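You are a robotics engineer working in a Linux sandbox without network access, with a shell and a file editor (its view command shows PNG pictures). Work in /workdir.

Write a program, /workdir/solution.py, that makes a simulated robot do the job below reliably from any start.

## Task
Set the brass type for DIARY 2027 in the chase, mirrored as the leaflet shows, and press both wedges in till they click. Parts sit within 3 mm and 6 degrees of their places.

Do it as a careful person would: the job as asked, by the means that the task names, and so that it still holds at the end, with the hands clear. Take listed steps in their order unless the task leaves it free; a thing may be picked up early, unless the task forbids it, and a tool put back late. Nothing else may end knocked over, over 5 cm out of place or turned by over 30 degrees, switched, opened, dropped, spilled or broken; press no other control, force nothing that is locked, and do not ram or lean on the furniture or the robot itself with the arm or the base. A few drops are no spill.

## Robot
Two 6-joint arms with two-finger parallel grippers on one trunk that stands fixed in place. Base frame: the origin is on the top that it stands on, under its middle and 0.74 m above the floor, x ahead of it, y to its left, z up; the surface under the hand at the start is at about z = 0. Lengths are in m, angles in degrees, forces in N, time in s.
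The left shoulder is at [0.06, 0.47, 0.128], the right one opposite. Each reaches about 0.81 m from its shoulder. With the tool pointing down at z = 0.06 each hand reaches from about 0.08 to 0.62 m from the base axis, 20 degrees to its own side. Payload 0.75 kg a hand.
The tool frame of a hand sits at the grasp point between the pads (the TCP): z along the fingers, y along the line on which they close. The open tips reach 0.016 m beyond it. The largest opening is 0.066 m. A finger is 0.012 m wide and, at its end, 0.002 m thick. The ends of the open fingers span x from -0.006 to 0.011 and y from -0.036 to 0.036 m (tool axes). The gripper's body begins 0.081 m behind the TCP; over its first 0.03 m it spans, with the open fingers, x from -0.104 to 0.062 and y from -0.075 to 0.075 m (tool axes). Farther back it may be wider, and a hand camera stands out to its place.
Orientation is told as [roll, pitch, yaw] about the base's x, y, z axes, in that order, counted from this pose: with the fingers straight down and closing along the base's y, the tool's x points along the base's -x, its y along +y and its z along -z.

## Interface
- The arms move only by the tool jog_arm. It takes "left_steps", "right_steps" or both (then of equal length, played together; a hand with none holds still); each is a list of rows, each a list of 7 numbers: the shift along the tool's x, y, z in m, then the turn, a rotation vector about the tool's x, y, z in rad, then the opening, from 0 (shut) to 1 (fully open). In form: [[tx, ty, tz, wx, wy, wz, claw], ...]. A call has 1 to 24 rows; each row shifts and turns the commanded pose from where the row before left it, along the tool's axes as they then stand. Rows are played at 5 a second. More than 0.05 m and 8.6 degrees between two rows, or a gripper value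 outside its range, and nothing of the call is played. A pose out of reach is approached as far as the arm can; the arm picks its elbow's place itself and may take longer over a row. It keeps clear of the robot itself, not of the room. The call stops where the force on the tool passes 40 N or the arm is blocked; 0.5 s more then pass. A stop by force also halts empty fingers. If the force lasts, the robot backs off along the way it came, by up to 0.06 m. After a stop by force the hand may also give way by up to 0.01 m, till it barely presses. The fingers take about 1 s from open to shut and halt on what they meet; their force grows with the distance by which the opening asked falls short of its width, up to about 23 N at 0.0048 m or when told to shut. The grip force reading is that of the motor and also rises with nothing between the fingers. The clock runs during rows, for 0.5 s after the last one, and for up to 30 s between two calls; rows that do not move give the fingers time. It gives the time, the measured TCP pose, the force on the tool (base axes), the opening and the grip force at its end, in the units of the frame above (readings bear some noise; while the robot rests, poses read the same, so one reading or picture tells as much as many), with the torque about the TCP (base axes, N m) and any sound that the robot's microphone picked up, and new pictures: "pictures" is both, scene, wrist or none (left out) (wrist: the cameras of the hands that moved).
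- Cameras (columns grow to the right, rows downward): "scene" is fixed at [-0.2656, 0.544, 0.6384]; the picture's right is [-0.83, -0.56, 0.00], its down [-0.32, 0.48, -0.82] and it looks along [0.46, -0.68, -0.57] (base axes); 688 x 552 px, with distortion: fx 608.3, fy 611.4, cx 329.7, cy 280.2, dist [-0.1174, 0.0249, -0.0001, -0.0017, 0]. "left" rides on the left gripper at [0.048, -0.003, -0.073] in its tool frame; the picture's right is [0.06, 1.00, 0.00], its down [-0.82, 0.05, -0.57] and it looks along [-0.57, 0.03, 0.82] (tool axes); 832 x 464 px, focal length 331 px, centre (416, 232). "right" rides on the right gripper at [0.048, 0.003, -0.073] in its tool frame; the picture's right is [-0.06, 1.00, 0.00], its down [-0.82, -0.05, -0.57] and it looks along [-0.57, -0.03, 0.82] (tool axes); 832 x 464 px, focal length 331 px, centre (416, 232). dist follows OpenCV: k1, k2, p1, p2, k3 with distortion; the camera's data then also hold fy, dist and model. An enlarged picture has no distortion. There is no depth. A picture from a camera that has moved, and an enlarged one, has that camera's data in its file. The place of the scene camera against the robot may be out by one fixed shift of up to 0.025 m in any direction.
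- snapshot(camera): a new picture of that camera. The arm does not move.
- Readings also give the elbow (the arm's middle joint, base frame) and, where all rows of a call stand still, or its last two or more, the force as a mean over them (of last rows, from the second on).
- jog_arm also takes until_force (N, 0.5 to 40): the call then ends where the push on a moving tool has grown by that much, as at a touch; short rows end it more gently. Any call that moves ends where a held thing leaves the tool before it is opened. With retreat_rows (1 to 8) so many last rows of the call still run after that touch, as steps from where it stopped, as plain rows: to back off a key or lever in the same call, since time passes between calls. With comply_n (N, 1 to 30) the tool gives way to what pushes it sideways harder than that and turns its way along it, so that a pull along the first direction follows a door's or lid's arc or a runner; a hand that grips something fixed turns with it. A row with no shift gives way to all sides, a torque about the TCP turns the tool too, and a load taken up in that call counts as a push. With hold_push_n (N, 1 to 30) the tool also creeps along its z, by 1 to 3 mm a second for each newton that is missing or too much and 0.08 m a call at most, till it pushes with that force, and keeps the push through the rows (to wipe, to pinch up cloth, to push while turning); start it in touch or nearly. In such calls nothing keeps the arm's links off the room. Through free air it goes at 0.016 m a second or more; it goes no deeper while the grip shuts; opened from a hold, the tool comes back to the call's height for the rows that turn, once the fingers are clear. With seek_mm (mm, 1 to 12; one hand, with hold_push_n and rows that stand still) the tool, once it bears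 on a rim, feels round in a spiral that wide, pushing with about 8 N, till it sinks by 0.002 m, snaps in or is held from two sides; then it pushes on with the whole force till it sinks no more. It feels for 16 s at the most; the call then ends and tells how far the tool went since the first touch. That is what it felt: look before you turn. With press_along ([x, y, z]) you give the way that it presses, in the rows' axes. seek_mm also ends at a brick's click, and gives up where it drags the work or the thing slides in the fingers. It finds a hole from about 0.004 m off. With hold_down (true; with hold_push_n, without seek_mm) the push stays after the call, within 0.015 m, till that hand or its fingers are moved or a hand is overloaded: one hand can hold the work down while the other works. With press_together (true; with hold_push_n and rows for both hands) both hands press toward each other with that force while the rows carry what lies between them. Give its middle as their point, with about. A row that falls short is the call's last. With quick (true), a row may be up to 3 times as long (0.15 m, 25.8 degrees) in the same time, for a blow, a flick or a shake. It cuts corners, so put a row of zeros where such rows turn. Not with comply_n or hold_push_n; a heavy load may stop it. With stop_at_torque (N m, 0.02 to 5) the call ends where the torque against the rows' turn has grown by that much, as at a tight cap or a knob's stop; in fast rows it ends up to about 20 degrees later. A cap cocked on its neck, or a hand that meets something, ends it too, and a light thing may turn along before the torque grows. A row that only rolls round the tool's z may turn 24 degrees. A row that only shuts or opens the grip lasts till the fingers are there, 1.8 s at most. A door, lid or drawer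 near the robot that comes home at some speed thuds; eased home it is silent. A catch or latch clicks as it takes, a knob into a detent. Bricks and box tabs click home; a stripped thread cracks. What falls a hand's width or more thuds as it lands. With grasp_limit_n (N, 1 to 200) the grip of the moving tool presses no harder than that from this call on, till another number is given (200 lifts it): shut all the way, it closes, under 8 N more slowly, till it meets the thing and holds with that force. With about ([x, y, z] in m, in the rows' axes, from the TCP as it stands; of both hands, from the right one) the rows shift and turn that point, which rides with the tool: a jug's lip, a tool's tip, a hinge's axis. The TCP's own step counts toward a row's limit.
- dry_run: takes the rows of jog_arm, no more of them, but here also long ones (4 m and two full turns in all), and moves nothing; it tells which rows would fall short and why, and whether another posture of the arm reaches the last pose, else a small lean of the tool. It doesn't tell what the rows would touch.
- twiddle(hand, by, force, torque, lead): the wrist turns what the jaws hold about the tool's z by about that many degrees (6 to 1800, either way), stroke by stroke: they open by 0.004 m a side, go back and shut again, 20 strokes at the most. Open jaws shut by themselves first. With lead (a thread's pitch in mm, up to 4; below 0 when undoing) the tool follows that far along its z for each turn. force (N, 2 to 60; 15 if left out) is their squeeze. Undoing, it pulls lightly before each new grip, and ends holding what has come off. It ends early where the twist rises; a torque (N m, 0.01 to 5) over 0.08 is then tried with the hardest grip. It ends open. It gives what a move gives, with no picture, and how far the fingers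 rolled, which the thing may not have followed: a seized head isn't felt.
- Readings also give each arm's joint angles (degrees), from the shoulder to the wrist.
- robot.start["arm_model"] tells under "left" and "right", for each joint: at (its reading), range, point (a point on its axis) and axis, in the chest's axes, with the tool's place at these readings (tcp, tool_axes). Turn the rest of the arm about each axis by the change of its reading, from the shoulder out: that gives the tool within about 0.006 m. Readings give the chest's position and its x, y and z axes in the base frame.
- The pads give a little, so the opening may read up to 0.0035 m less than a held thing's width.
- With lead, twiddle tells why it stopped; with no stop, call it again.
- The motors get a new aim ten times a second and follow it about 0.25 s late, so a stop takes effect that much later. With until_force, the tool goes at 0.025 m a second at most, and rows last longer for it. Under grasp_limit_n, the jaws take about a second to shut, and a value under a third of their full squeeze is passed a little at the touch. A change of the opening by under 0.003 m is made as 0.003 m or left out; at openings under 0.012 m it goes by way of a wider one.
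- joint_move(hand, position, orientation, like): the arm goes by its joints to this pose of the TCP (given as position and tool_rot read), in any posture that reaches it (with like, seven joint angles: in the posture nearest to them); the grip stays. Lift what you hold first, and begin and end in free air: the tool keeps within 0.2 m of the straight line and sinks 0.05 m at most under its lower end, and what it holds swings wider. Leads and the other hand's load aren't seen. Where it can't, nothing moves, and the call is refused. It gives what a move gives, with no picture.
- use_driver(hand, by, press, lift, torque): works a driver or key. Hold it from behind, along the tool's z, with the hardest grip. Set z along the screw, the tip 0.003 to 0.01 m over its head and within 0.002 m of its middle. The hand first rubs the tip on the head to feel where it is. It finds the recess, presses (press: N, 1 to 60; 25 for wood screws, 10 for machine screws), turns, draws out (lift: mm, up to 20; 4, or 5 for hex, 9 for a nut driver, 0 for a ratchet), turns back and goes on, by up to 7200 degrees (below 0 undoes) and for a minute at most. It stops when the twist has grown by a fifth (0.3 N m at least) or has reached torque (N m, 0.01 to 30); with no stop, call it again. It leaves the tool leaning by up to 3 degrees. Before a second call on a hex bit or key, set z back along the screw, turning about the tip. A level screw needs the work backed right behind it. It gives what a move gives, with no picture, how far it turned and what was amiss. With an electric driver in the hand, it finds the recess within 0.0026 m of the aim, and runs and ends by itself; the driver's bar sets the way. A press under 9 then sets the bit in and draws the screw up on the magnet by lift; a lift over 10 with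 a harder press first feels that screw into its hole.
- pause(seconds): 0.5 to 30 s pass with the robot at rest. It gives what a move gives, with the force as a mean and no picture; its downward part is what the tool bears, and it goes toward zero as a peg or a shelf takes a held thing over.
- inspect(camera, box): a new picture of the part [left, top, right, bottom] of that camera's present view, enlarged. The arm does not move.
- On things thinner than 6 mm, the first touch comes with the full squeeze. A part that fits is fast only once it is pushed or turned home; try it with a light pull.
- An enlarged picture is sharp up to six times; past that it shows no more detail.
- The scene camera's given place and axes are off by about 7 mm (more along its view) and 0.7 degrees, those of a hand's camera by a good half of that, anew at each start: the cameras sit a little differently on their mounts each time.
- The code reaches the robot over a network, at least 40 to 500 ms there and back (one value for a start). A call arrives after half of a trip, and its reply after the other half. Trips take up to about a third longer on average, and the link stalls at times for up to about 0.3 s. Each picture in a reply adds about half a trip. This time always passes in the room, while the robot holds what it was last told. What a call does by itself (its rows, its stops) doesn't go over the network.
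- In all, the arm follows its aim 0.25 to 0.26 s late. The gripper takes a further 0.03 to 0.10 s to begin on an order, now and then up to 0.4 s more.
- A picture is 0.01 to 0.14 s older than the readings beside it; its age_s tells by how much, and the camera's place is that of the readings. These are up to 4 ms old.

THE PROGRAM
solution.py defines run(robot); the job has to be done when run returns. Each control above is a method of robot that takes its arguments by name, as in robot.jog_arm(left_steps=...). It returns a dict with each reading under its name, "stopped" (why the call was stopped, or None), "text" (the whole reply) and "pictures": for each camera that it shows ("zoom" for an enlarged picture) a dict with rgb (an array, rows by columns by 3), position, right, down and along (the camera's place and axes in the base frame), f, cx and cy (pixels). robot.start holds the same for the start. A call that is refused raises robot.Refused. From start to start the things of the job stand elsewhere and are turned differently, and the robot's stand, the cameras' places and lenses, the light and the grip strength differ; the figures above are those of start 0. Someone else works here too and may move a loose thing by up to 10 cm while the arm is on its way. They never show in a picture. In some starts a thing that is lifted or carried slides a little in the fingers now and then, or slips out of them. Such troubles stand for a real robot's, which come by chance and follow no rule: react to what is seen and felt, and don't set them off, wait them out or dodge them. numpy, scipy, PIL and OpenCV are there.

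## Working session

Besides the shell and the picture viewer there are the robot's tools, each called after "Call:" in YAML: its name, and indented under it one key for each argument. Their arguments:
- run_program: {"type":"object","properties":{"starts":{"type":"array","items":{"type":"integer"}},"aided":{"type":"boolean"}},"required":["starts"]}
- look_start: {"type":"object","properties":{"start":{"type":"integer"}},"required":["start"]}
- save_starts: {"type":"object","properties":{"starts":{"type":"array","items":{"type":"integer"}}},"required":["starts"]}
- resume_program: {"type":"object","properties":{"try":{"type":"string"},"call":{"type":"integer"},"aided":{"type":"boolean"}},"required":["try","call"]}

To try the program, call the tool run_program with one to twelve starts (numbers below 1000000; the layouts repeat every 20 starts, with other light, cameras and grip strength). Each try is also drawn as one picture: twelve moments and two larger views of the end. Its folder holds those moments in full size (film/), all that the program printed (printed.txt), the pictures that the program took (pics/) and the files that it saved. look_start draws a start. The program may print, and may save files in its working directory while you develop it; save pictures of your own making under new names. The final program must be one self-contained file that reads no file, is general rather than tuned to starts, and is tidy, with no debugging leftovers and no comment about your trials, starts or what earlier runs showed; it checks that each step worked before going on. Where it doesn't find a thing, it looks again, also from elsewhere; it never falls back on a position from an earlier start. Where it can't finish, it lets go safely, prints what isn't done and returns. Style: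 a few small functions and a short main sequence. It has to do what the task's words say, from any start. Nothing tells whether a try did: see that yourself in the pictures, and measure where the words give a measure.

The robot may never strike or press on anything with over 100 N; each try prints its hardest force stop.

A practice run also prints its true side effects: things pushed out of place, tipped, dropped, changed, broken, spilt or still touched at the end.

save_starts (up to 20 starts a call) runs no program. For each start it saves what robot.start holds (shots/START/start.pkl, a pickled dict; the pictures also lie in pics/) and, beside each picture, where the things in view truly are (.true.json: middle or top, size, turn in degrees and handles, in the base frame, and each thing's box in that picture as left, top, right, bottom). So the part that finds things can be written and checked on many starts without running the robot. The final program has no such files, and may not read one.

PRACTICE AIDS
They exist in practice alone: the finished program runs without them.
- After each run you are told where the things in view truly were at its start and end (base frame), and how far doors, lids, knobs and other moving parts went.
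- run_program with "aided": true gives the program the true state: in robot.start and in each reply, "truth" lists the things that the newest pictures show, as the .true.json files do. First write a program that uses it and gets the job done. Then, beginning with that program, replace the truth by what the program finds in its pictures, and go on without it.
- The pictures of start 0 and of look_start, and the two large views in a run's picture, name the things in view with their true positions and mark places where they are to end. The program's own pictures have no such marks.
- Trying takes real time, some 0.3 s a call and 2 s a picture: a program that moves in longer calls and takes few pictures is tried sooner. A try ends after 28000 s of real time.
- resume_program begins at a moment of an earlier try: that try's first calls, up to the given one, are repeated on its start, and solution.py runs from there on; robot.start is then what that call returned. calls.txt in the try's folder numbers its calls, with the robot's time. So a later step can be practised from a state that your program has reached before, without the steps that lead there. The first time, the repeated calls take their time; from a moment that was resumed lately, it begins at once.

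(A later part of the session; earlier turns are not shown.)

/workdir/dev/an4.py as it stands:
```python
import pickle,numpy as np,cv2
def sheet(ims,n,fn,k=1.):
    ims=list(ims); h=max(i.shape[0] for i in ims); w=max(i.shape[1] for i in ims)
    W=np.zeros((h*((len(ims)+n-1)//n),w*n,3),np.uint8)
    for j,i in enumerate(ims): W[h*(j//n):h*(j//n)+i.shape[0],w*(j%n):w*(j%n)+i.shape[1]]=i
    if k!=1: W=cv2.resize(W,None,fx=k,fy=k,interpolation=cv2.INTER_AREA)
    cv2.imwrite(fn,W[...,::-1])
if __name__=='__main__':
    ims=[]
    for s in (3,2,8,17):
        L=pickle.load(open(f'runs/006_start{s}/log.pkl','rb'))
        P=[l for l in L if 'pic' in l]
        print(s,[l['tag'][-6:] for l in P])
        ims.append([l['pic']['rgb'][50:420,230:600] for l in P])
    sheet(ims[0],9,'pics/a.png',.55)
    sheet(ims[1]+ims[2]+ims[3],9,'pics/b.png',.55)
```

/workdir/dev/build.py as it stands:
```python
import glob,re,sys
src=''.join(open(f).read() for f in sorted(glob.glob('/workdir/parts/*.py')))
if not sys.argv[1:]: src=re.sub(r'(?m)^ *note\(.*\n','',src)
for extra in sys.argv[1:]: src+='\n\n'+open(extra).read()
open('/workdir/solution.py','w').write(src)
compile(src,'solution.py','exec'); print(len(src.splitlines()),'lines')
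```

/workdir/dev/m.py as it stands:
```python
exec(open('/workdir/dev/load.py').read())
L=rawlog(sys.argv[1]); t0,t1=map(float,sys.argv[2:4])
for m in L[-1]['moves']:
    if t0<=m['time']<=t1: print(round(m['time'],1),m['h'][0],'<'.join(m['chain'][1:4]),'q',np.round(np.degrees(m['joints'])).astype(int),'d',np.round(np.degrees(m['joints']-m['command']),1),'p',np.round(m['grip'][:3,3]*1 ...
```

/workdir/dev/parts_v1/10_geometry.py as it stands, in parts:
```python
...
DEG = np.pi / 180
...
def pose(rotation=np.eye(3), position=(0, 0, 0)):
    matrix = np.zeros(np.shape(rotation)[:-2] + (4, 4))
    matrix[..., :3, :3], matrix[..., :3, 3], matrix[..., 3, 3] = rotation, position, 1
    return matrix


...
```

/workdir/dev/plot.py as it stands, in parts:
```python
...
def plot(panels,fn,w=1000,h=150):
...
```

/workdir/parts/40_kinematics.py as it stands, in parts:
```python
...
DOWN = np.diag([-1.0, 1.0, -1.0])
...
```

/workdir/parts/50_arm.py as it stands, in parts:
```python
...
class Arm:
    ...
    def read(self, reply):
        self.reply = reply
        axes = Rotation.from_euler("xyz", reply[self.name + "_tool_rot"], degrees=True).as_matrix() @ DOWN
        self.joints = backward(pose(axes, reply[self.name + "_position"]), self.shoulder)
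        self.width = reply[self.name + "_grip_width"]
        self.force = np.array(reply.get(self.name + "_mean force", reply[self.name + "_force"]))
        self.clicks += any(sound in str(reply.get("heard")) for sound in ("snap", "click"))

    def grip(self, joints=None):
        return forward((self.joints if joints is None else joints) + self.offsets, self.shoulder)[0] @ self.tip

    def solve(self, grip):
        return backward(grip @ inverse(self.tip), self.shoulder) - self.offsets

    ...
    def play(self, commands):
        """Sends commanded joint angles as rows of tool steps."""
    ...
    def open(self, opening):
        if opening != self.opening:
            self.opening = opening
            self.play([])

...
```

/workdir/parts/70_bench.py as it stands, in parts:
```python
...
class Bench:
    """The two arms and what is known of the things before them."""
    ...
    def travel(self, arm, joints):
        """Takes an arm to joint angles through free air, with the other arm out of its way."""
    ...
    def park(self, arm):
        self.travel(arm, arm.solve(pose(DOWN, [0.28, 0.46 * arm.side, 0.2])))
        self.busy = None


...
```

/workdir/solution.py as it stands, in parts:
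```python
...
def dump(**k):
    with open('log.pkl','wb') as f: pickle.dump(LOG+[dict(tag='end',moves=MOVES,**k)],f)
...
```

Call:
run_program:
  starts: [36]

```text
start 36: the program ran to its end; ended at 225 s after 130 calls; force stops 0; side effects: none; picture: runs/016_start36/film.png
truly, at the start (base frame, m): type chase middle [0.21, 0.115, 0.01], turned -162.0 degrees; type letter d middle [0.336, 0.173, 0.012], turned 83.0 degrees; type letter i middle [0.512, 0.354, 0.012], turned 3.0 degrees; type letter a middle [0.322, 0.433, 0.02], turned 102.0 degrees; type letter r middle [0.425, 0.147, 0.012], turned -168.0 degrees; type letter y middle [0.337, 0.052, 0.012], turned -163.0 degrees; type figure two middle [0.218, -0.237, 0.012], turned -49.0 degrees; type figure nought middle [0.38, 0.092, 0.012], turned 179.0 degrees; type figure seven middle [0.573, -0.223, 0.012], turned -129.0 degrees; blank quad middle [0.406, -0.027, 0.018], turned -99.0 degrees; locking wedge middle [0.501, 0.157, 0.007], turned -169.0 degrees; locking wedge middle [0.414, 0.031, 0.007], turned -76.0 degrees; type figure six middle [0.337, -0.066, 0.02], turned -90.0 degrees; figure galley middle [0.375, -0.13, 0.007], turned -90.0 degrees; type letter e middle [0.399, 0.359, 0.02], turned -96.0 degrees; letter galley middle [0.375, 0.39, 0.007], turned -97.0 degrees
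truly, at the end (base frame, m): type chase middle [0.21, 0.115, 0.01], turned -162.0 degrees; type letter d middle [0.336, 0.173, 0.012], turned 83.0 degrees; type letter i middle [0.512, 0.354, 0.012], turned 3.0 degrees; type letter a middle [0.322, 0.433, 0.02], turned 102.0 degrees; type letter r middle [0.425, 0.147, 0.012], turned -168.0 degrees; type letter y middle [0.337, 0.052, 0.012], turned -163.0 degrees; type figure two middle [0.218, -0.237, 0.012], turned -49.0 degrees; type figure nought middle [0.38, 0.092, 0.012], turned 179.0 degrees; type figure two middle [0.24, -0.068, 0.012], turned 37.0 degrees; type figure seven middle [0.573, -0.223, 0.012], turned -129.0 degrees; blank quad middle [0.406, -0.027, 0.018], turned -99.0 degrees; locking wedge middle [0.501, 0.157, 0.007], turned -169.0 degrees; locking wedge middle [0.414, 0.031, 0.007], turned -76.0 degrees; type figure six middle [0.337, -0.066, 0.02], turned -90.0 degrees; type letter p middle [0.347, 0.475, 0.02], turned -94.0 degrees; letter galley middle [0.375, 0.39, 0.007], turned -97.0 degrees
['stopped', 'text', '4.16 times; it has an f, cx and cy of its own', 'pictures']
placed 0 clicks [0, 0]
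```

```bash
cd /workdir; cat runs/016_start36/notes.txt; python dev/m.py 016_start36 12 36 | cut -c1-140
```

```text
left 0.23 0.1 lat [0.7 0.3 0.1 0.2 0.6 0.8 1.1 0.8 1.3 1.2 1.2 1.4 1.6 1.5] z [25.4 20.5 16.  11.5  8.   7.6  6.2  3.1  0.6 -0.2 -0.9 -1.8 -3.8 -4.5] tilt 0.9 yaw 0.2
left 0.35 -0.02 lat [0.3 0.8 0.7 2.  0.5 1.  1.5 0.5 0.9 0.3 0.2 0.7 0.4 0.1] z [28.1 27.8 27.7 18.4 15.7 14.2 14.1  9.9  6.6  5.2  4.2  2.3  0.7  1. ] tilt 0.8 yaw 0.3
left 0.15 0.0 lat [0.3 0.7 0.4 1.1 0.9 1.9 0.9 2.9 1.8 2.6 1.2 1.3 0.5 1. ] z [26.3 21.3 20.1 15.7 11.2  9.9  8.8  6.5  4.6  3.7  2.5 -0.8 -3.  -3.8] tilt 1.5 yaw 0.2
right 0.23 0.1 lat [1.1 1.  1.1 1.3 0.8 0.5 0.5 1.5 1.4 1.1 1.1 1.4 0.8 0.6] z [ 28.2  23.9  19.7  15.6  11.9   9.8   9.8   7.7   3.2   0.4  -4.1  -7.2 -12.  -12.3] tilt 3.4 yaw 0.3
right 0.35 -0.02 lat [0.3 0.9 1.  1.2 1.8 3.2 0.8 0.9 1.6 1.5 0.7 1.9 1.5 1.7] z [ 25.5  17.6  16.9   9.7   9.3   5.8   7.2   1.8  -6.3 -12.7 -16.7 -24.9 -30.2 -30.3] tilt 0.8 yaw 0.3
right 0.15 0.0 lat [0.4 1.5 0.4 0.3 0.4 1.1 1.4 0.6 1.2 2.  1.5 2.5 2.8 3.5] z [ 25.6  23.3  19.2  13.6  11.    7.5   7.2   4.3   1.2  -1.8  -4.1 -10.3 -14.3 -15. ] tilt 0.9 yaw 0.3
14.2 l sweep<travel<_run q [-65  11  93   0  75 -65] d [ 0.3  0.2 -0.1 -0.   0.2  0.3] p [230.9 100.6 118.4] F [ 1 -1  2] 0.066 
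16.0 l slide<settle<_run q [-65  13  96   0  71 -65] d [ 0.1  0.1 -0.1 -0.   0.3 -0. ] p [227.2  99.2  96.3] F [ 0 -1  2] 0.066 
17.4 l slide<settle<_run q [-65  13  96   0  71 -65] d [-0.1  0.2  0.7 -0.1  0.2 -0. ] p [231.9 100.3  95.5] F [-2  4 -1] 0.066 
18.8 l slide<settle<_run q [-65  13  96   0  72 -65] d [ 0.1  2.1 -0.2  0.1 -0.1  0.2] p [230.2 100.7  95.4] F [ 2 -3  0] 0.066 
20.1 l steer<settle<_run q [-65  13  96   0  72 -65] d [ 0.1  2.1 -0.1  0.1  0.4 -0.3] p [229.7 100.7  95.4] F [ 1 -3  0] 0.066 
21.5 l steer<_run q [-65  13  97   0  70 -65] d [ 0.1  0.2  0.1  0.1 -0.1 -0.2] p [230.2  99.8  90.5] F [ 1 -1  2] 0.066 
22.9 l steer<_run q [-65  13  97   0  70 -65] d [ 0.1  0.3 -0.   0.2  0.   0.3] p [230.1  99.9  86. ] F [0 0 2] 0.066 
24.3 l steer<_run q [-65  14  97   0  69 -65] d [ 0.1  0.3  0.1  0.2 -0.1  0.2] p [230.2 100.   81.5] F [ 1 -1  2] 0.066 
25.7 l steer<_run q [-65  14  98   0  68 -65] d [ 0.1  0.   0.4  0.2 -0.3 -0.2] p [229.9 100.6  78. ] F [ 1 -1  2] 0.066 
27.0 l steer<_run q [-65  14  98   0  68 -65] d [ 0.1  0.1  0.4  0.3 -0.1 -0.2] p [229.8 100.7  77.6] F [0 0 1] 0.066 
28.5 l steer<_run q [-65  14  98   0  68 -65] d [ 0.1  0.3  0.4 -0.2  0.   0.2] p [229.7 100.7  76.2] F [-1  2  0] 0.066 
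29.9 l steer<_run q [-65  14  98   0  68 -65] d [0.  0.4 0.1 0.  0.5 0.1] p [230.8 100.7  73.1] F [-1  3  0] 0.066 
31.2 l steer<_run q [-65  15  98   0  68 -65] d [-0.   0.2  0.2  0.   0.3 -0.2] p [229.3  99.4  70.6] F [0 2 1] 0.066 
32.6 l steer<_run q [-65  15  98   0  67 -65] d [-0.  -0.   0.2 -0.2  0.   0.1] p [230.9  98.8  69.8] F [0 0 2] 0.066 
34.0 l steer<_run q [-65  15  98   0  67 -65] d [-0.  -0.1  0.3 -0.3 -0.1 -0.2] p [231.   98.9  69.1] F [0 0 2] 0.066 
35.4 l steer<_run q [-65  15  98   0  67 -65] d [ 0.  -0.   0.2 -0.3 -0.1 -0.3] p [231.2  98.8  68.2] F [0 0 1] 0.066 
```

```bash
cd /workdir; cat dev/plot.py; cat > dev/p_ramp.py <<'E'
def _run(robot):
    b=Bench(robot); b.trays=[]; b.park(b.arms[1]); a=b.arms[0]; out={}
    g=pose(DOWN,[.26,.08,.12]); b.travel(a,a.solve(g))
    for j,(st,n) in enumerate(((.05,24),(.1,40),(.07,30),(.07,24),(.07,24))):
        R=[]
        for s in [1]*n+[0]*5+[-1]*n+[0]*5+[1]*n:
            a.play([a.command+np.eye(6)[j]*s*st*DEG]); R.append(np.r_[a.command,a.joints,a.grip()[:3,3],a.reply['time_s']])
        out[j]=np.array(R)
    pickle.dump(out,open('ramp.pkl','wb'))
E
python dev/build.py dev/logging.inc dev/p_ramp.py
```

```text
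import numpy as np, cv2
COL=[(200,0,0),(0,0,220),(0,150,0),(150,0,150),(0,150,150),(0,0,0)]
def plot(panels,fn,w=1000,h=150):
    out=[]
    for name,series in panels:
        im=np.full((h,w,3),255,np.uint8); a=np.concatenate(series); lo,hi=a.min(),a.max()+1e-9
        for s,c in zip(series,COL):
            P=np.c_[np.linspace(60,w-5,len(s)),h-8-(np.array(s)-lo)/(hi-lo)*(h-16)].astype(np.int32)
            cv2.polylines(im,[P],False,c,1,cv2.LINE_AA)
            for p in P: cv2.circle(im,tuple(map(int,p)),1,c,-1)
        for t,y in ((f'{hi:.2f}',12),(name,h//2),(f'{lo:.2f}',h-4)): cv2.putText(im,t,(0,y),0,.4,(0,0,0))
        im[-1]=128; out.append(im)
    cv2.imwrite(fn,np.vstack(out))
1664 lines
```

Call:
run_program:
  starts: [36]

```text
start 36: the program ran to its end; ended at 665 s after 481 calls; force stops 0; side effects: none; picture: runs/017_start36/film.png
truly, at the start (base frame, m): type chase middle [0.21, 0.115, 0.01], turned -162.0 degrees; type letter d middle [0.336, 0.173, 0.012], turned 83.0 degrees; type letter i middle [0.512, 0.354, 0.012], turned 3.0 degrees; type letter a middle [0.322, 0.433, 0.02], turned 102.0 degrees; type letter r middle [0.425, 0.147, 0.012], turned -168.0 degrees; type letter y middle [0.337, 0.052, 0.012], turned -163.0 degrees; type figure two middle [0.218, -0.237, 0.012], turned -49.0 degrees; type figure nought middle [0.38, 0.092, 0.012], turned 179.0 degrees; type figure seven middle [0.573, -0.223, 0.012], turned -129.0 degrees; blank quad middle [0.406, -0.027, 0.018], turned -99.0 degrees; locking wedge middle [0.501, 0.157, 0.007], turned -169.0 degrees; locking wedge middle [0.414, 0.031, 0.007], turned -76.0 degrees; type figure six middle [0.337, -0.066, 0.02], turned -90.0 degrees; figure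 galley middle [0.375, -0.13, 0.007], turned -90.0 degrees; type letter e middle [0.399, 0.359, 0.02], turned -96.0 degrees; letter galley middle [0.375, 0.39, 0.007], turned -97.0 degrees
truly, at the end (base frame, m): type chase middle [0.21, 0.115, 0.01], turned -162.0 degrees; type letter d middle [0.336, 0.173, 0.012], turned 83.0 degrees; type letter i middle [0.512, 0.354, 0.012], turned 3.0 degrees; type letter a middle [0.322, 0.433, 0.02], turned 102.0 degrees; type letter r middle [0.425, 0.147, 0.012], turned -168.0 degrees; type letter y middle [0.337, 0.052, 0.012], turned -163.0 degrees; type figure two middle [0.218, -0.237, 0.012], turned -49.0 degrees; type figure nought middle [0.38, 0.092, 0.012], turned 179.0 degrees; type figure seven middle [0.573, -0.223, 0.012], turned -129.0 degrees; blank quad middle [0.406, -0.027, 0.018], turned -99.0 degrees; locking wedge middle [0.501, 0.157, 0.007], turned -169.0 degrees; locking wedge middle [0.414, 0.031, 0.007], turned -76.0 degrees; type figure six middle [0.337, -0.066, 0.02], turned -90.0 degrees; figure galley middle [0.375, -0.13, 0.007], turned -90.0 degrees; type letter e middle [0.399, 0.359, 0.02], turned -96.0 degrees; letter galley middle [0.375, 0.39, 0.007], turned -97.0 degrees
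placed 0 clicks [0, 0]
```

```bash
cd /workdir; cat > dev/t23.py <<'E'
exec(open('/workdir/dev/load.py').read())
from plot import plot
O=pickle.load(open(sys.argv[1],'rb')); P=[]
for j,R in O.items():
    c=np.degrees(R[:,:6]-R[0,:6]); q=np.degrees(R[:,6:12]-R[0,:6])
    P.append((f'j{j+1}',[c[:,j],q[:,j]]))
plot(P,'pics/a.png',1100,170)
E
python dev/t23.py runs/017_start36/ramp.pkl
```

```text
(no output)
```

View /workdir/pics/a.png

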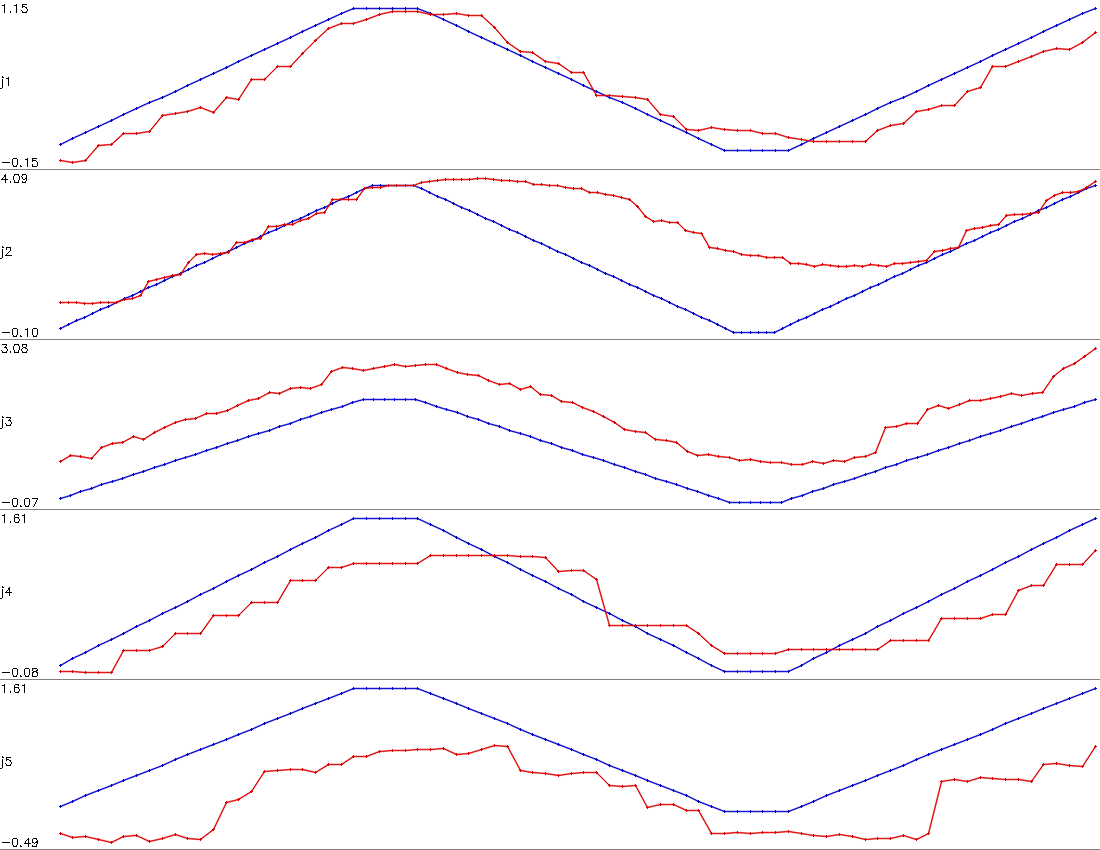

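```bash
cd /workdir; ls; ls parts dev; wc -l parts/*.py; cat dev/build.py
```

```text
dev
lay.py
parts
pics
runs
shots
solution.py
start0
dev:
an1.py
an10.py
an11.py
an12.py
an13.py
an2.py
an3.py
an4.py
an5.py
an6.py
an7.py
an8.py
an9.py
base0.py
base1.py
build.py
calib.pkl
chasefits.pkl
chasefits2.pkl
glyphims.pkl
glyphs.pkl
kin0.py
load.py
logging.inc
ls.py
m.py
mkglyphs.py
mkstate.py
p_back.py
p_dry.py
p_exam.py
p_press.py
p_ramp.py
p_steer.py
p_survey.py
parts_v1
plot.py
selfhits.pkl
state.inc
t1.py
t10.py
t11.py
t12.py
t13.py
t14.py
t15.py
t16.py
t17.py
t18.py
t19.py
t2.py
t20.py
t21.py
t22.py
t23.py
t3.py
t4.py
t5.py
t6.py
t7.py
t8.py
t9.py
v.py
vis0.py
w.py

parts:
00_head.py
10_geometry.py
15_faces.py
20_shapes.py
30_fit.py
40_kinematics.py
45_room.py
50_arm.py
60_chase.py
62_plan_view.py
64_pieces.py
70_bench.py
72_examine.py
80_plan.py
85_handle.py
90_main.py
   12 parts/00_head.py
   63 parts/10_geometry.py
   34 parts/15_faces.py
  107 parts/20_shapes.py
  130 parts/30_fit.py
   51 parts/40_kinematics.py
  104 parts/45_room.py
  163 parts/50_arm.py
   75 parts/60_chase.py
   53 parts/62_plan_view.py
  123 parts/64_pieces.py
  163 parts/70_bench.py
  108 parts/72_examine.py
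  101 parts/80_plan.py
  210 parts/85_handle.py
  113 parts/90_main.py
 1610 total
import glob,re,sys
src=''.join(open(f).read() for f in sorted(glob.glob('/workdir/parts/*.py')))
if not sys.argv[1:]: src=re.sub(r'(?m)^ *note\(.*\n','',src)
for extra in sys.argv[1:]: src+='\n\n'+open(extra).read()
open('/workdir/solution.py','w').write(src)
compile(src,'solution.py','exec'); print(len(src.splitlines()),'lines')
```

```bash
cd /workdir; for f in $(ls parts/*.py | head -5); do echo "#### $f"; cat $f; done
```

```text
#### parts/00_head.py
"""Sets DIARY 2027 in the chase and locks both lines with their wedges."""
import contextlib
import functools
import itertools
from types import SimpleNamespace

import cv2
import numpy as np
from numpy.linalg import norm
from scipy.optimize import least_squares
from scipy.spatial import ConvexHull
from scipy.spatial.transform import Rotation
#### parts/10_geometry.py


# ---------------------------------------------------------------- geometry

MM = 1e-3
DEG = np.pi / 180
X, Y, Z = np.eye(3)


def pose(rotation=np.eye(3), position=(0, 0, 0)):
    matrix = np.zeros(np.shape(rotation)[:-2] + (4, 4))
    matrix[..., :3, :3], matrix[..., :3, 3], matrix[..., 3, 3] = rotation, position, 1
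    return matrix


def rotation_of(vector):
    return cv2.Rodrigues(np.asarray(vector, float))[0]


def vector_of(matrix):
    return Rotation.from_matrix(matrix[:3, :3]).as_rotvec()


def shift(x=0.0, y=0.0, z=0.0):
    return pose(position=(x, y, z))


def turn(axis, angle):
    return pose(rotation_of(axis * angle))


def inverse(matrix):
    return np.linalg.inv(matrix)


def apply(matrix, points):
    return np.asarray(points) @ matrix[:3, :3].T + matrix[:3, 3]


def nudge(matrix, step):
    """Shifts a pose by step[:3] and turns it about its own origin by step[3:]."""
    return pose(rotation_of(step[3:]) @ matrix[:3, :3], matrix[:3, 3] + step[:3])


def step_between(a, b):
    return np.r_[b[:3, 3] - a[:3, 3], vector_of(b @ inverse(a))]


def gap_between(a, b):
    step = step_between(a, b)
    return norm(step[:3]), norm(step[3:])


def unit(vectors):
    return vectors / np.maximum(norm(vectors, axis=-1, keepdims=True), 1e-12)


def heading(matrix):
    return np.arctan2(matrix[1, 0], matrix[0, 0])


def corners(low, high):
    return np.array(list(itertools.product(*zip(low, high))))
#### parts/15_faces.py


# ---------------------------------------------------------------- the type faces

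# Outlines of the mirrored faces in tenths of a millimetre; a slash begins a counter.
FACES = {
    "D": "91,93 1,93 -23,91 -48,84 -60,77 -71,68 -81,54 -87,35 -91,16 -91,-11 -88,-30 -84,-47 -77,-60 -65,-74 "
         "-50,-84 -24,-92 -1,-93 91,-93 90,-83 68,-79 67,-73 68,79 91,83 / 25,79 24,-77 5,-78 -13,-77 -27,-70 "
         "-34,-62 -41,-48 -47,-17 -47,11 -42,35 -34,57 -21,70 -4,77",
    "I": "-40,93 -40,83 -19,80 -19,-79 -40,-83 -40,-93 40,-93 40,-83 19,-79 19,79 40,83 40,93",
    "A": "-18,93 -78,-78 -91,-83 -91,-93 -16,-93 -16,-83 -35,-79 -19,-31 43,-31 61,-80 39,-83 39,-93 91,-93 91,-83 "
         "78,-79 18,93 / 12,65 39,-15 -12,-16",
    "R": "91,93 49,93 -10,93 -33,87 -43,82 -53,74 -59,64 -63,48 -62,29 -60,19 -57,12 -48,0 -29,-11 -63,-64 -72,-77 "
         "-91,-83 -91,-93 -37,-93 10,-15 28,-15 29,-79 8,-83 8,-93 89,-93 88,-83 69,-79 69,78 90,82 / -11,73 6,78 "
         "29,77 29,1 -1,2 -12,6 -18,13 -21,22 -23,34 -22,57 -18,67",
    "Y": "-86,93 -85,83 -69,80 -62,66 -58,57 -55,51 -21,-20 -21,-79 -48,-83 -47,-93 43,-93 43,-83 17,-79 17,-20 "
         "67,79 85,83 86,93 1,93 1,83 22,80 -14,2 -50,79 -30,83 -29,93",
    "2": "66,88 24,93 -12,92 -35,87 -48,81 -61,71 -68,57 -69,41 -66,25 -58,10 -43,-5 39,-62 -73,-62 -74,-93 73,-93 "
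         "74,-67 17,-21 -3,-2 -14,17 -18,31 -19,43 -18,56 -12,69 -2,76 10,80 28,79 42,74 50,49 66,45",
    "0": "0,93 -16,92 -31,87 -44,80 -55,70 -63,57 -69,38 -74,5 -71,-28 -66,-48 -60,-63 -51,-75 -38,-84 -24,-90 "
         "-5,-93 17,-91 31,-87 44,-80 55,-70 63,-56 69,-38 74,-5 72,21 69,40 63,57 55,70 45,80 32,88 17,92 / 0,80 "
         "7,79 14,73 20,59 23,29 24,-8 22,-41 18,-65 10,-78 -1,-80 -7,-78 -13,-72 -20,-54 -23,-22 -23,18 -21,45 "
         "-16,67 -8,78",
    "7": "-73,93 -73,82 16,-93 57,-93 -39,63 51,62 59,39 73,39 73,93",
    "E": "-70,93 -70,45 -58,43 -57,51 -54,77 -24,78 16,78 16,10 -29,10 -33,30 -45,30 -45,-28 -33,-27 -29,-6 16,-6 "
         "16,-77 -12,-78 -61,-77 -63,-70 -69,-41 -81,-41 -79,-93 81,-93 81,-83 59,-79 58,80 80,83 81,93",
    "P": "-15,92 -31,90 -47,86 -55,81 -65,74 -71,64 -76,48 -76,27 -71,8 -62,-5 -50,-14 -34,-18 -19,-21 11,-20 11,-79 "
         "-18,-83 -18,-93 73,-93 74,-83 53,-79 53,79 75,82 76,90 / -18,75 -6,77 11,77 11,-4 -9,-4 -18,-1 -26,5 "
         "-31,15 -34,36 -32,57 -27,68",
    "6": "-60,88 -60,45 -45,45 -39,71 -18,80 -4,78 7,71 15,57 22,36 25,14 2,19 -20,20 -41,15 -57,7 -67,-4 -73,-23 "
         "-73,-47 -68,-63 -59,-76 -51,-81 -41,-87 -25,-92 3,-93 17,-91 32,-86 47,-77 56,-67 65,-51 71,-33 73,-11 "
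         "73,11 70,30 63,50 54,65 44,74 30,84 14,90 -2,93 -20,93 / 24,0 24,-30 21,-49 16,-65 11,-73 4,-79 -6,-80 "
         "-14,-77 -21,-70 -25,-49 -25,-26 -21,-10 -14,-2 -5,3 9,3",
}
#### parts/20_shapes.py


# ---------------------------------------------------------------- shapes

ANY = np.zeros(3)
DARKER = np.array([-0.4, -0.4, -0.2])
LESS_RED = np.array([-1.0, 1.0, 0.0])
CHASE_HALF = np.array([70.5, 48, 10]) * MM
CHASE_BARS = np.array([(-70.5, -54.5, -48, 48), (54.5, 70.5, -48, 48), (-54.5, 54.5, -48, -36),
                       (-54.5, 54.5, -10, 10), (-54.5, 54.5, 36, 48)]) * MM
SLOT_END, SLOT_SIDE, SLOT_FLOOR, RIM = 54.5 * MM, 23 * MM, 10 * MM, 20 * MM


def edge_rows(a, b, left, right, outline, crease, length, weight=1.0):
    """Cuts an edge into short pieces.

    Seen from outside, the face with the normal `left` lies to the left of a -> b. `outline` and
    `crease` say how the colour changes on leaving that face, when one face or both are in view.
    """
    a, b = np.asarray(a, float), np.asarray(b, float)
    count = max(1, round(norm(b - a) / length))
    along = (b - a) / count
    return [np.r_[a + along * (k + 0.5), along, left, right, outline, crease, weight * min(1, norm(along) / length)]
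            for k in range(count)]


def ring(points):
    return zip(points, np.roll(points, -1, 0))


def rectangle(x0, x1, y0, y1, z):
    return np.array([[x0, y0, z], [x1, y0, z], [x1, y1, z], [x0, y1, z]])


def flat_edges(points, contrast, length, weight=1.0):
    return [row for a, b in ring(points) for row in edge_rows(a, b, Z, Z, contrast, contrast, length, weight)]


def chase_shape():
    """The top of the chase: two end bars, three long bars and the HEAD label."""
    bevel = np.array([1, -1, 1, -1]) * 0.45 * MM
    rows = flat_edges(rectangle(-30, 30, 37, 47, 20.1) * MM, LESS_RED, 5 * MM)
    for bar in CHASE_BARS:
        rows += flat_edges(rectangle(*bar + bevel, RIM), DARKER, 7 * MM)
    return SimpleNamespace(edges=np.array(rows), faint=0.02, slack=0.2 * MM)


def solid_edges(points, outline, crease, length, weight=1.0):
    """The edges of the convex body that has these corners."""
    hull = ConvexHull(points)
    normals = hull.equations[:, :3]
    rows = []
    for face, others in enumerate(hull.neighbors):
        for k, other in enumerate(others):
            if other > face and normals[face] @ normals[other] < 0.999:
                a, b = points[np.delete(hull.simplices[face], k)]
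                if np.cross(normals[face], b - a) @ (points[hull.simplices[face, k]] - a) < 0:
                    a, b = b, a
                rows += edge_rows(a, b, normals[face], normals[other], outline, crease, length, weight)
    return rows


def type_shape(name):
    rings = [np.array([point.split(",") for point in text.split()], float) / 10 for text in FACES[name].split("/")]
    half = np.array([round(np.ptp(rings[0][:, 0]) * 2) / 4 + 1.5, 12.5, 11.5]) * MM
    face, shoulder = 11.5 * MM, 10 * MM
    rows = []
    for a, b in itertools.chain(*[ring(points * MM) for points in rings]):
        wall = unit(np.cross(np.r_[b - a, 0], Z))
        rows += edge_rows(np.r_[a, face], np.r_[b, face], Z, wall, DARKER, DARKER, 3 * MM)
        rows += edge_rows(np.r_[b, shoulder], np.r_[a, shoulder], wall, wall, DARKER, DARKER, 3 * MM, 0.3)
    x, y = half[:2]
    body = np.r_[rectangle(-x, x, -y, y, shoulder - 0.2 * MM), rectangle(-x, x, -y, y, -10.7 * MM)]
    rows += solid_edges(body, ANY, ANY, 4 * MM, 0.6)
    turns = [0, np.pi] if name in "I0" else [0]
    return SimpleNamespace(edges=np.array(rows), faint=0.03, slack=0.16 * MM, half=half, rings=rings,
                           twins=[turn(Z, angle) for angle in turns], core=(body[4] + 0.4 * MM, body[2] - 0.4 * MM))


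def quad_shape():
    half = np.array([12, 12.5, 10]) * MM
    rows = solid_edges(corners(-half, half), ANY, ANY, 4 * MM)
    return SimpleNamespace(edges=np.array(rows), faint=0.008, slack=0.2 * MM, half=half,
                           twins=[np.eye(4)] + [turn(axis, np.pi) for axis in (X, Y, Z)])


def wedge_shape():
    body = np.r_[rectangle(-7, 7, -12.5, 12.5, 13), rectangle(-7, 7, -12.5, 12.5, -6),
                 rectangle(-3.5, 3.5, -11.65, 11.65, -13)] * MM
    edges = np.array(solid_edges(body, LESS_RED, ANY, 2.5 * MM))
    return SimpleNamespace(edges=edges, faint=0.02, slack=0.12 * MM, half=np.array([7, 12.5, 13]) * MM,
                           twins=[np.eye(4), turn(Z, np.pi)])


def finger_shape(opening):
    """The outline of both fingertips as a hand's camera sees it, about the middle of the tips."""
    outline = np.array([[-14.1, 2.5, -25], [-5.1, 0, 0], [5.1, 0, 0], [5.1, 1.5, 0], [8.9, 10.5, -20]]) * MM
    rows = []
    for side in (1, -1):
        points = (outline + [0, opening / 2 - 0.15 * MM, 0]) * [1, side, 1]
        for a, b, weight in zip(points, points[1:], (0.5, 2, 2, 0.2)):
            rows += edge_rows(a, b, X - Z, X - Z, side * DARKER, side * DARKER, 2 * MM, weight)
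    return SimpleNamespace(edges=np.array(rows), faint=0.05, slack=0.1 * MM)


SHAPES = {name: type_shape(name) for name in FACES}
SHAPES.update(quad=quad_shape(), wedge=wedge_shape(), chase=chase_shape(), brass=SimpleNamespace(half=np.full(3, 13 * MM)))
#### parts/30_fit.py


# ---------------------------------------------------------------- fitting shapes to pictures

class View:
    """A hand camera's picture, its colours as log ratios, and that camera's pose in the base frame."""

    def __init__(self, picture, camera):
        self.rgb, self.f, self.camera = picture["rgb"], picture["f"], camera
        self.centre = np.array([picture["cx"], picture["cy"]]) - 0.5
        self.smooth = cv2.GaussianBlur(self.rgb.astype(np.float32), (0, 0), 0.7)
        self.log = np.log(self.smooth + 20)
        self.free = np.ones(self.rgb.shape[:2], np.uint8)
        ratios = -np.diff(np.log(cv2.GaussianBlur(self.smooth, (0, 0), 0.7) + 8), axis=2)
        neutral = (np.abs(ratios).max(2) < 0.22) & (self.smooth[..., 1] > 65)
        cast = np.median(ratios[neutral][::7], axis=0) if neutral.sum() > 3000 else 0
        self.redness, self.yellowness = np.moveaxis(ratios - cast, 2, 0)
        self.grey = np.maximum(np.abs(self.redness), np.abs(self.yellowness)) < 0.2

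    def pixel(self, points):
        """Pixels of points that are given in the camera's frame."""
        return points[..., :2] / np.maximum(points[..., 2:], 1e-4) * self.f + self.centre

    def on_plane(self, pixels, height):
        flat = (np.asarray(pixels, float) - self.centre) / self.f
        rays = np.concatenate([flat, np.ones_like(flat[..., :1])], -1) @ self.camera[:3, :3].T
        eye = self.camera[:3, 3]
        return eye + rays * (height - eye[2]) / np.minimum(rays[..., 2:], -1e-3)

    def shows(self, spot, radius):
        """Tells whether a cube about a point of the base frame is all in the free part of the picture."""
        pixels = self.pixel(apply(inverse(self.camera), spot + corners([-radius] * 3, [radius] * 3)))
        return sample(self.free, np.clip(pixels, -9, 9999), cv2.INTER_NEAREST).all()

    def hide(self, points):
        outline = cv2.convexHull(self.pixel(points).astype(np.int32))
        cv2.fillConvexPoly(self.free, outline, 0)


def sample(image, pixels, mode=cv2.INTER_LINEAR):
    grid = pixels.reshape(len(pixels), -1, 2).astype(np.float32)
    return cv2.remap(image, grid, None, mode).reshape(pixels.shape[:-1] + image.shape[2:])


def behind(points, box):
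    """Tells which points of the camera's frame lie behind a box (pose, low, high)."""
    to_box = inverse(box[0])
    eye = to_box[:3, 3]
    rays = apply(to_box, points) - eye + 1e-12
    crossings = np.array([(box[1] - eye) / rays, (box[2] - eye) / rays])
    enter, leave = crossings.min(0).max(1), crossings.max(0).min(1)
    return (enter < leave) & (enter < 1) & (leave > 0)


def visible_edges(view, shape, place, boxes):
    """Gives the middles, picture tangents, expected contrasts and weights of the edges in view."""
    middle, along, left, right, outline, crease = shape.edges[:, :18].reshape(-1, 6, 3).transpose(1, 0, 2)
    sight = unit(inverse(place)[:3, 3] - middle)
    sees_left, sees_right = (left * sight).sum(1) > 0.03, (right * sight).sum(1) > 0.03
    contrast = np.where((sees_left & sees_right)[:, None], crease, outline * np.where(sees_left, 1, -1)[:, None])
    points = apply(place, middle)
    tangent = view.pixel(apply(place, middle + along / 2)) - view.pixel(apply(place, middle - along / 2))
    keep = (sees_left | sees_right) & (points[:, 2] > 0.02) & (norm(tangent, axis=1) > 0.4)
    keep &= sample(view.free, view.pixel(points), cv2.INTER_NEAREST) > 0
    for box in list(boxes) + ([(place, *shape.core)] if hasattr(shape, "core") else []):
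        keep &= ~behind(points, box)
    return points[keep], tangent[keep], contrast[keep], shape.edges[keep, 18]


def edge_peaks(view, pixels, tangent, normal, contrast, reach, faint):
    """Looks across each edge for the steps in the picture that could be it."""
    pitch = max(0.5, reach / 30)
    across = np.arange(-int(reach / pitch) - 3, int(reach / pitch) + 4) * pitch
    grid = (pixels[:, None, None] + across[:, None, None] * normal[:, None, None]
            + np.linspace(-0.42, 0.42, 7)[:, None] * tangent[:, None, None])
    light = ((sample(view.smooth, grid) + 20) ** 2).mean(2)
    slope = np.gradient(light, pitch, axis=1) / cv2.blur(2 * light, (int(14 / pitch) | 1, 1))
    slope -= 0.7 * cv2.blur(slope, (int(12 / pitch) | 1, 1))
    energy = cv2.GaussianBlur((slope ** 2).mean(2), (int(4 / pitch) | 1, 1), 1 / pitch)
    signed = np.maximum((slope * contrast[:, None]).sum(2), 0)
    response = np.where(contrast.any(1)[:, None], signed, np.sqrt(energy))
    clear = cv2.erode(sample(view.free, grid, cv2.INTER_NEAREST).min(2), np.ones((1, 7), np.uint8))
    before, here, after = response[:, :-2], response[:, 1:-1], response[:, 2:]
    strength = here / (here + faint) * ((here > before) & (here >= after)) * clear[:, 1:-1]
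    offset = across[1:-1] + pitch * 0.5 * (before - after) / np.minimum(before - 2 * here + after, -1e-9)
    best = np.argsort(-strength, axis=1)[:, :5]
    return np.take_along_axis(offset, best, 1), np.take_along_axis(strength, best, 1) ** 2


def consensus(offset, strength, weight, jacobian, prior, pull, reach, floor, tries):
    """Finds, from many starts, the step of the pose that puts most edges on a peak."""
    rng = np.random.default_rng(0)
    spread = np.linalg.inv(prior + jacobian.T @ jacobian / len(jacobian) / (0.35 * reach) ** 2 * 3)
    steps = rng.multivariate_normal(np.zeros(6), spread, tries, method="cholesky")
    steps[0] = 0
    outer = (jacobian[:, :, None] * jacobian[:, None]).reshape(-1, 36)
    for width in np.geomspace(max(0.3 * reach, floor), floor, 7).tolist() + [floor] * 2:
        miss = offset - (steps @ jacobian.T)[..., None]
        fit = strength / (1 + (miss / width) ** 2) ** 2
        pick = fit.argmax(2)
        trust = fit.max(2) * weight / width ** 2
        aim = offset[np.arange(len(offset)), pick]
        information = (trust @ outer).reshape(-1, 6, 6) + prior
        steps = np.linalg.solve(information, ((trust * aim) @ jacobian + prior @ pull)[..., None])[..., 0]
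    support = (fit.max(2) * weight).sum(1)
    best = np.argmax(support - 0.5 * np.einsum("mi,ij,mj->m", steps - pull, prior, steps - pull))
    return steps[best], support[best], information[best]


def fit_shape(view, shape, guess, reach=3 * MM, spread=(10 * MM, 6 * DEG), boxes=(), tries=24):
    """Refines the pose of a shape in the camera's frame until its edges lie on those in the picture."""
    prior = np.diag(1 / np.repeat(spread, 3) ** 2) if np.size(spread) == 2 else spread
    found = SimpleNamespace(pose=guess, score=0.0, seen=0.0, information=prior)
    for reach in (reach, max(reach / 3, 0.8 * MM), 0.6 * MM):
        points, tangent, contrast, weight = visible_edges(view, shape, found.pose, boxes)
        if len(points) < 8:
            found.score = 0.0
            break
        normal = unit(tangent[:, ::-1] * [-1, 1])
        scale = view.f / points[:, 2].mean()
        pixels = max(reach * scale, 3.0)
        offset, strength = edge_peaks(view, view.pixel(points), tangent, normal, contrast, pixels, shape.faint)
        slope = np.c_[normal, -(normal * points[:, :2]).sum(1) / points[:, 2]] * view.f / points[:, 2:]
        jacobian = np.c_[slope, np.cross(points - found.pose[:3, 3], slope)]
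        step, support, found.information = consensus(
            offset, strength, weight, jacobian, prior, step_between(found.pose, guess),
            pixels, max(1.0, shape.slack * scale), tries)
        found.pose, found.score, found.seen = nudge(found.pose, step), support / weight.sum(), weight.sum()
        tries = max(1, tries // 4)
    return found
```

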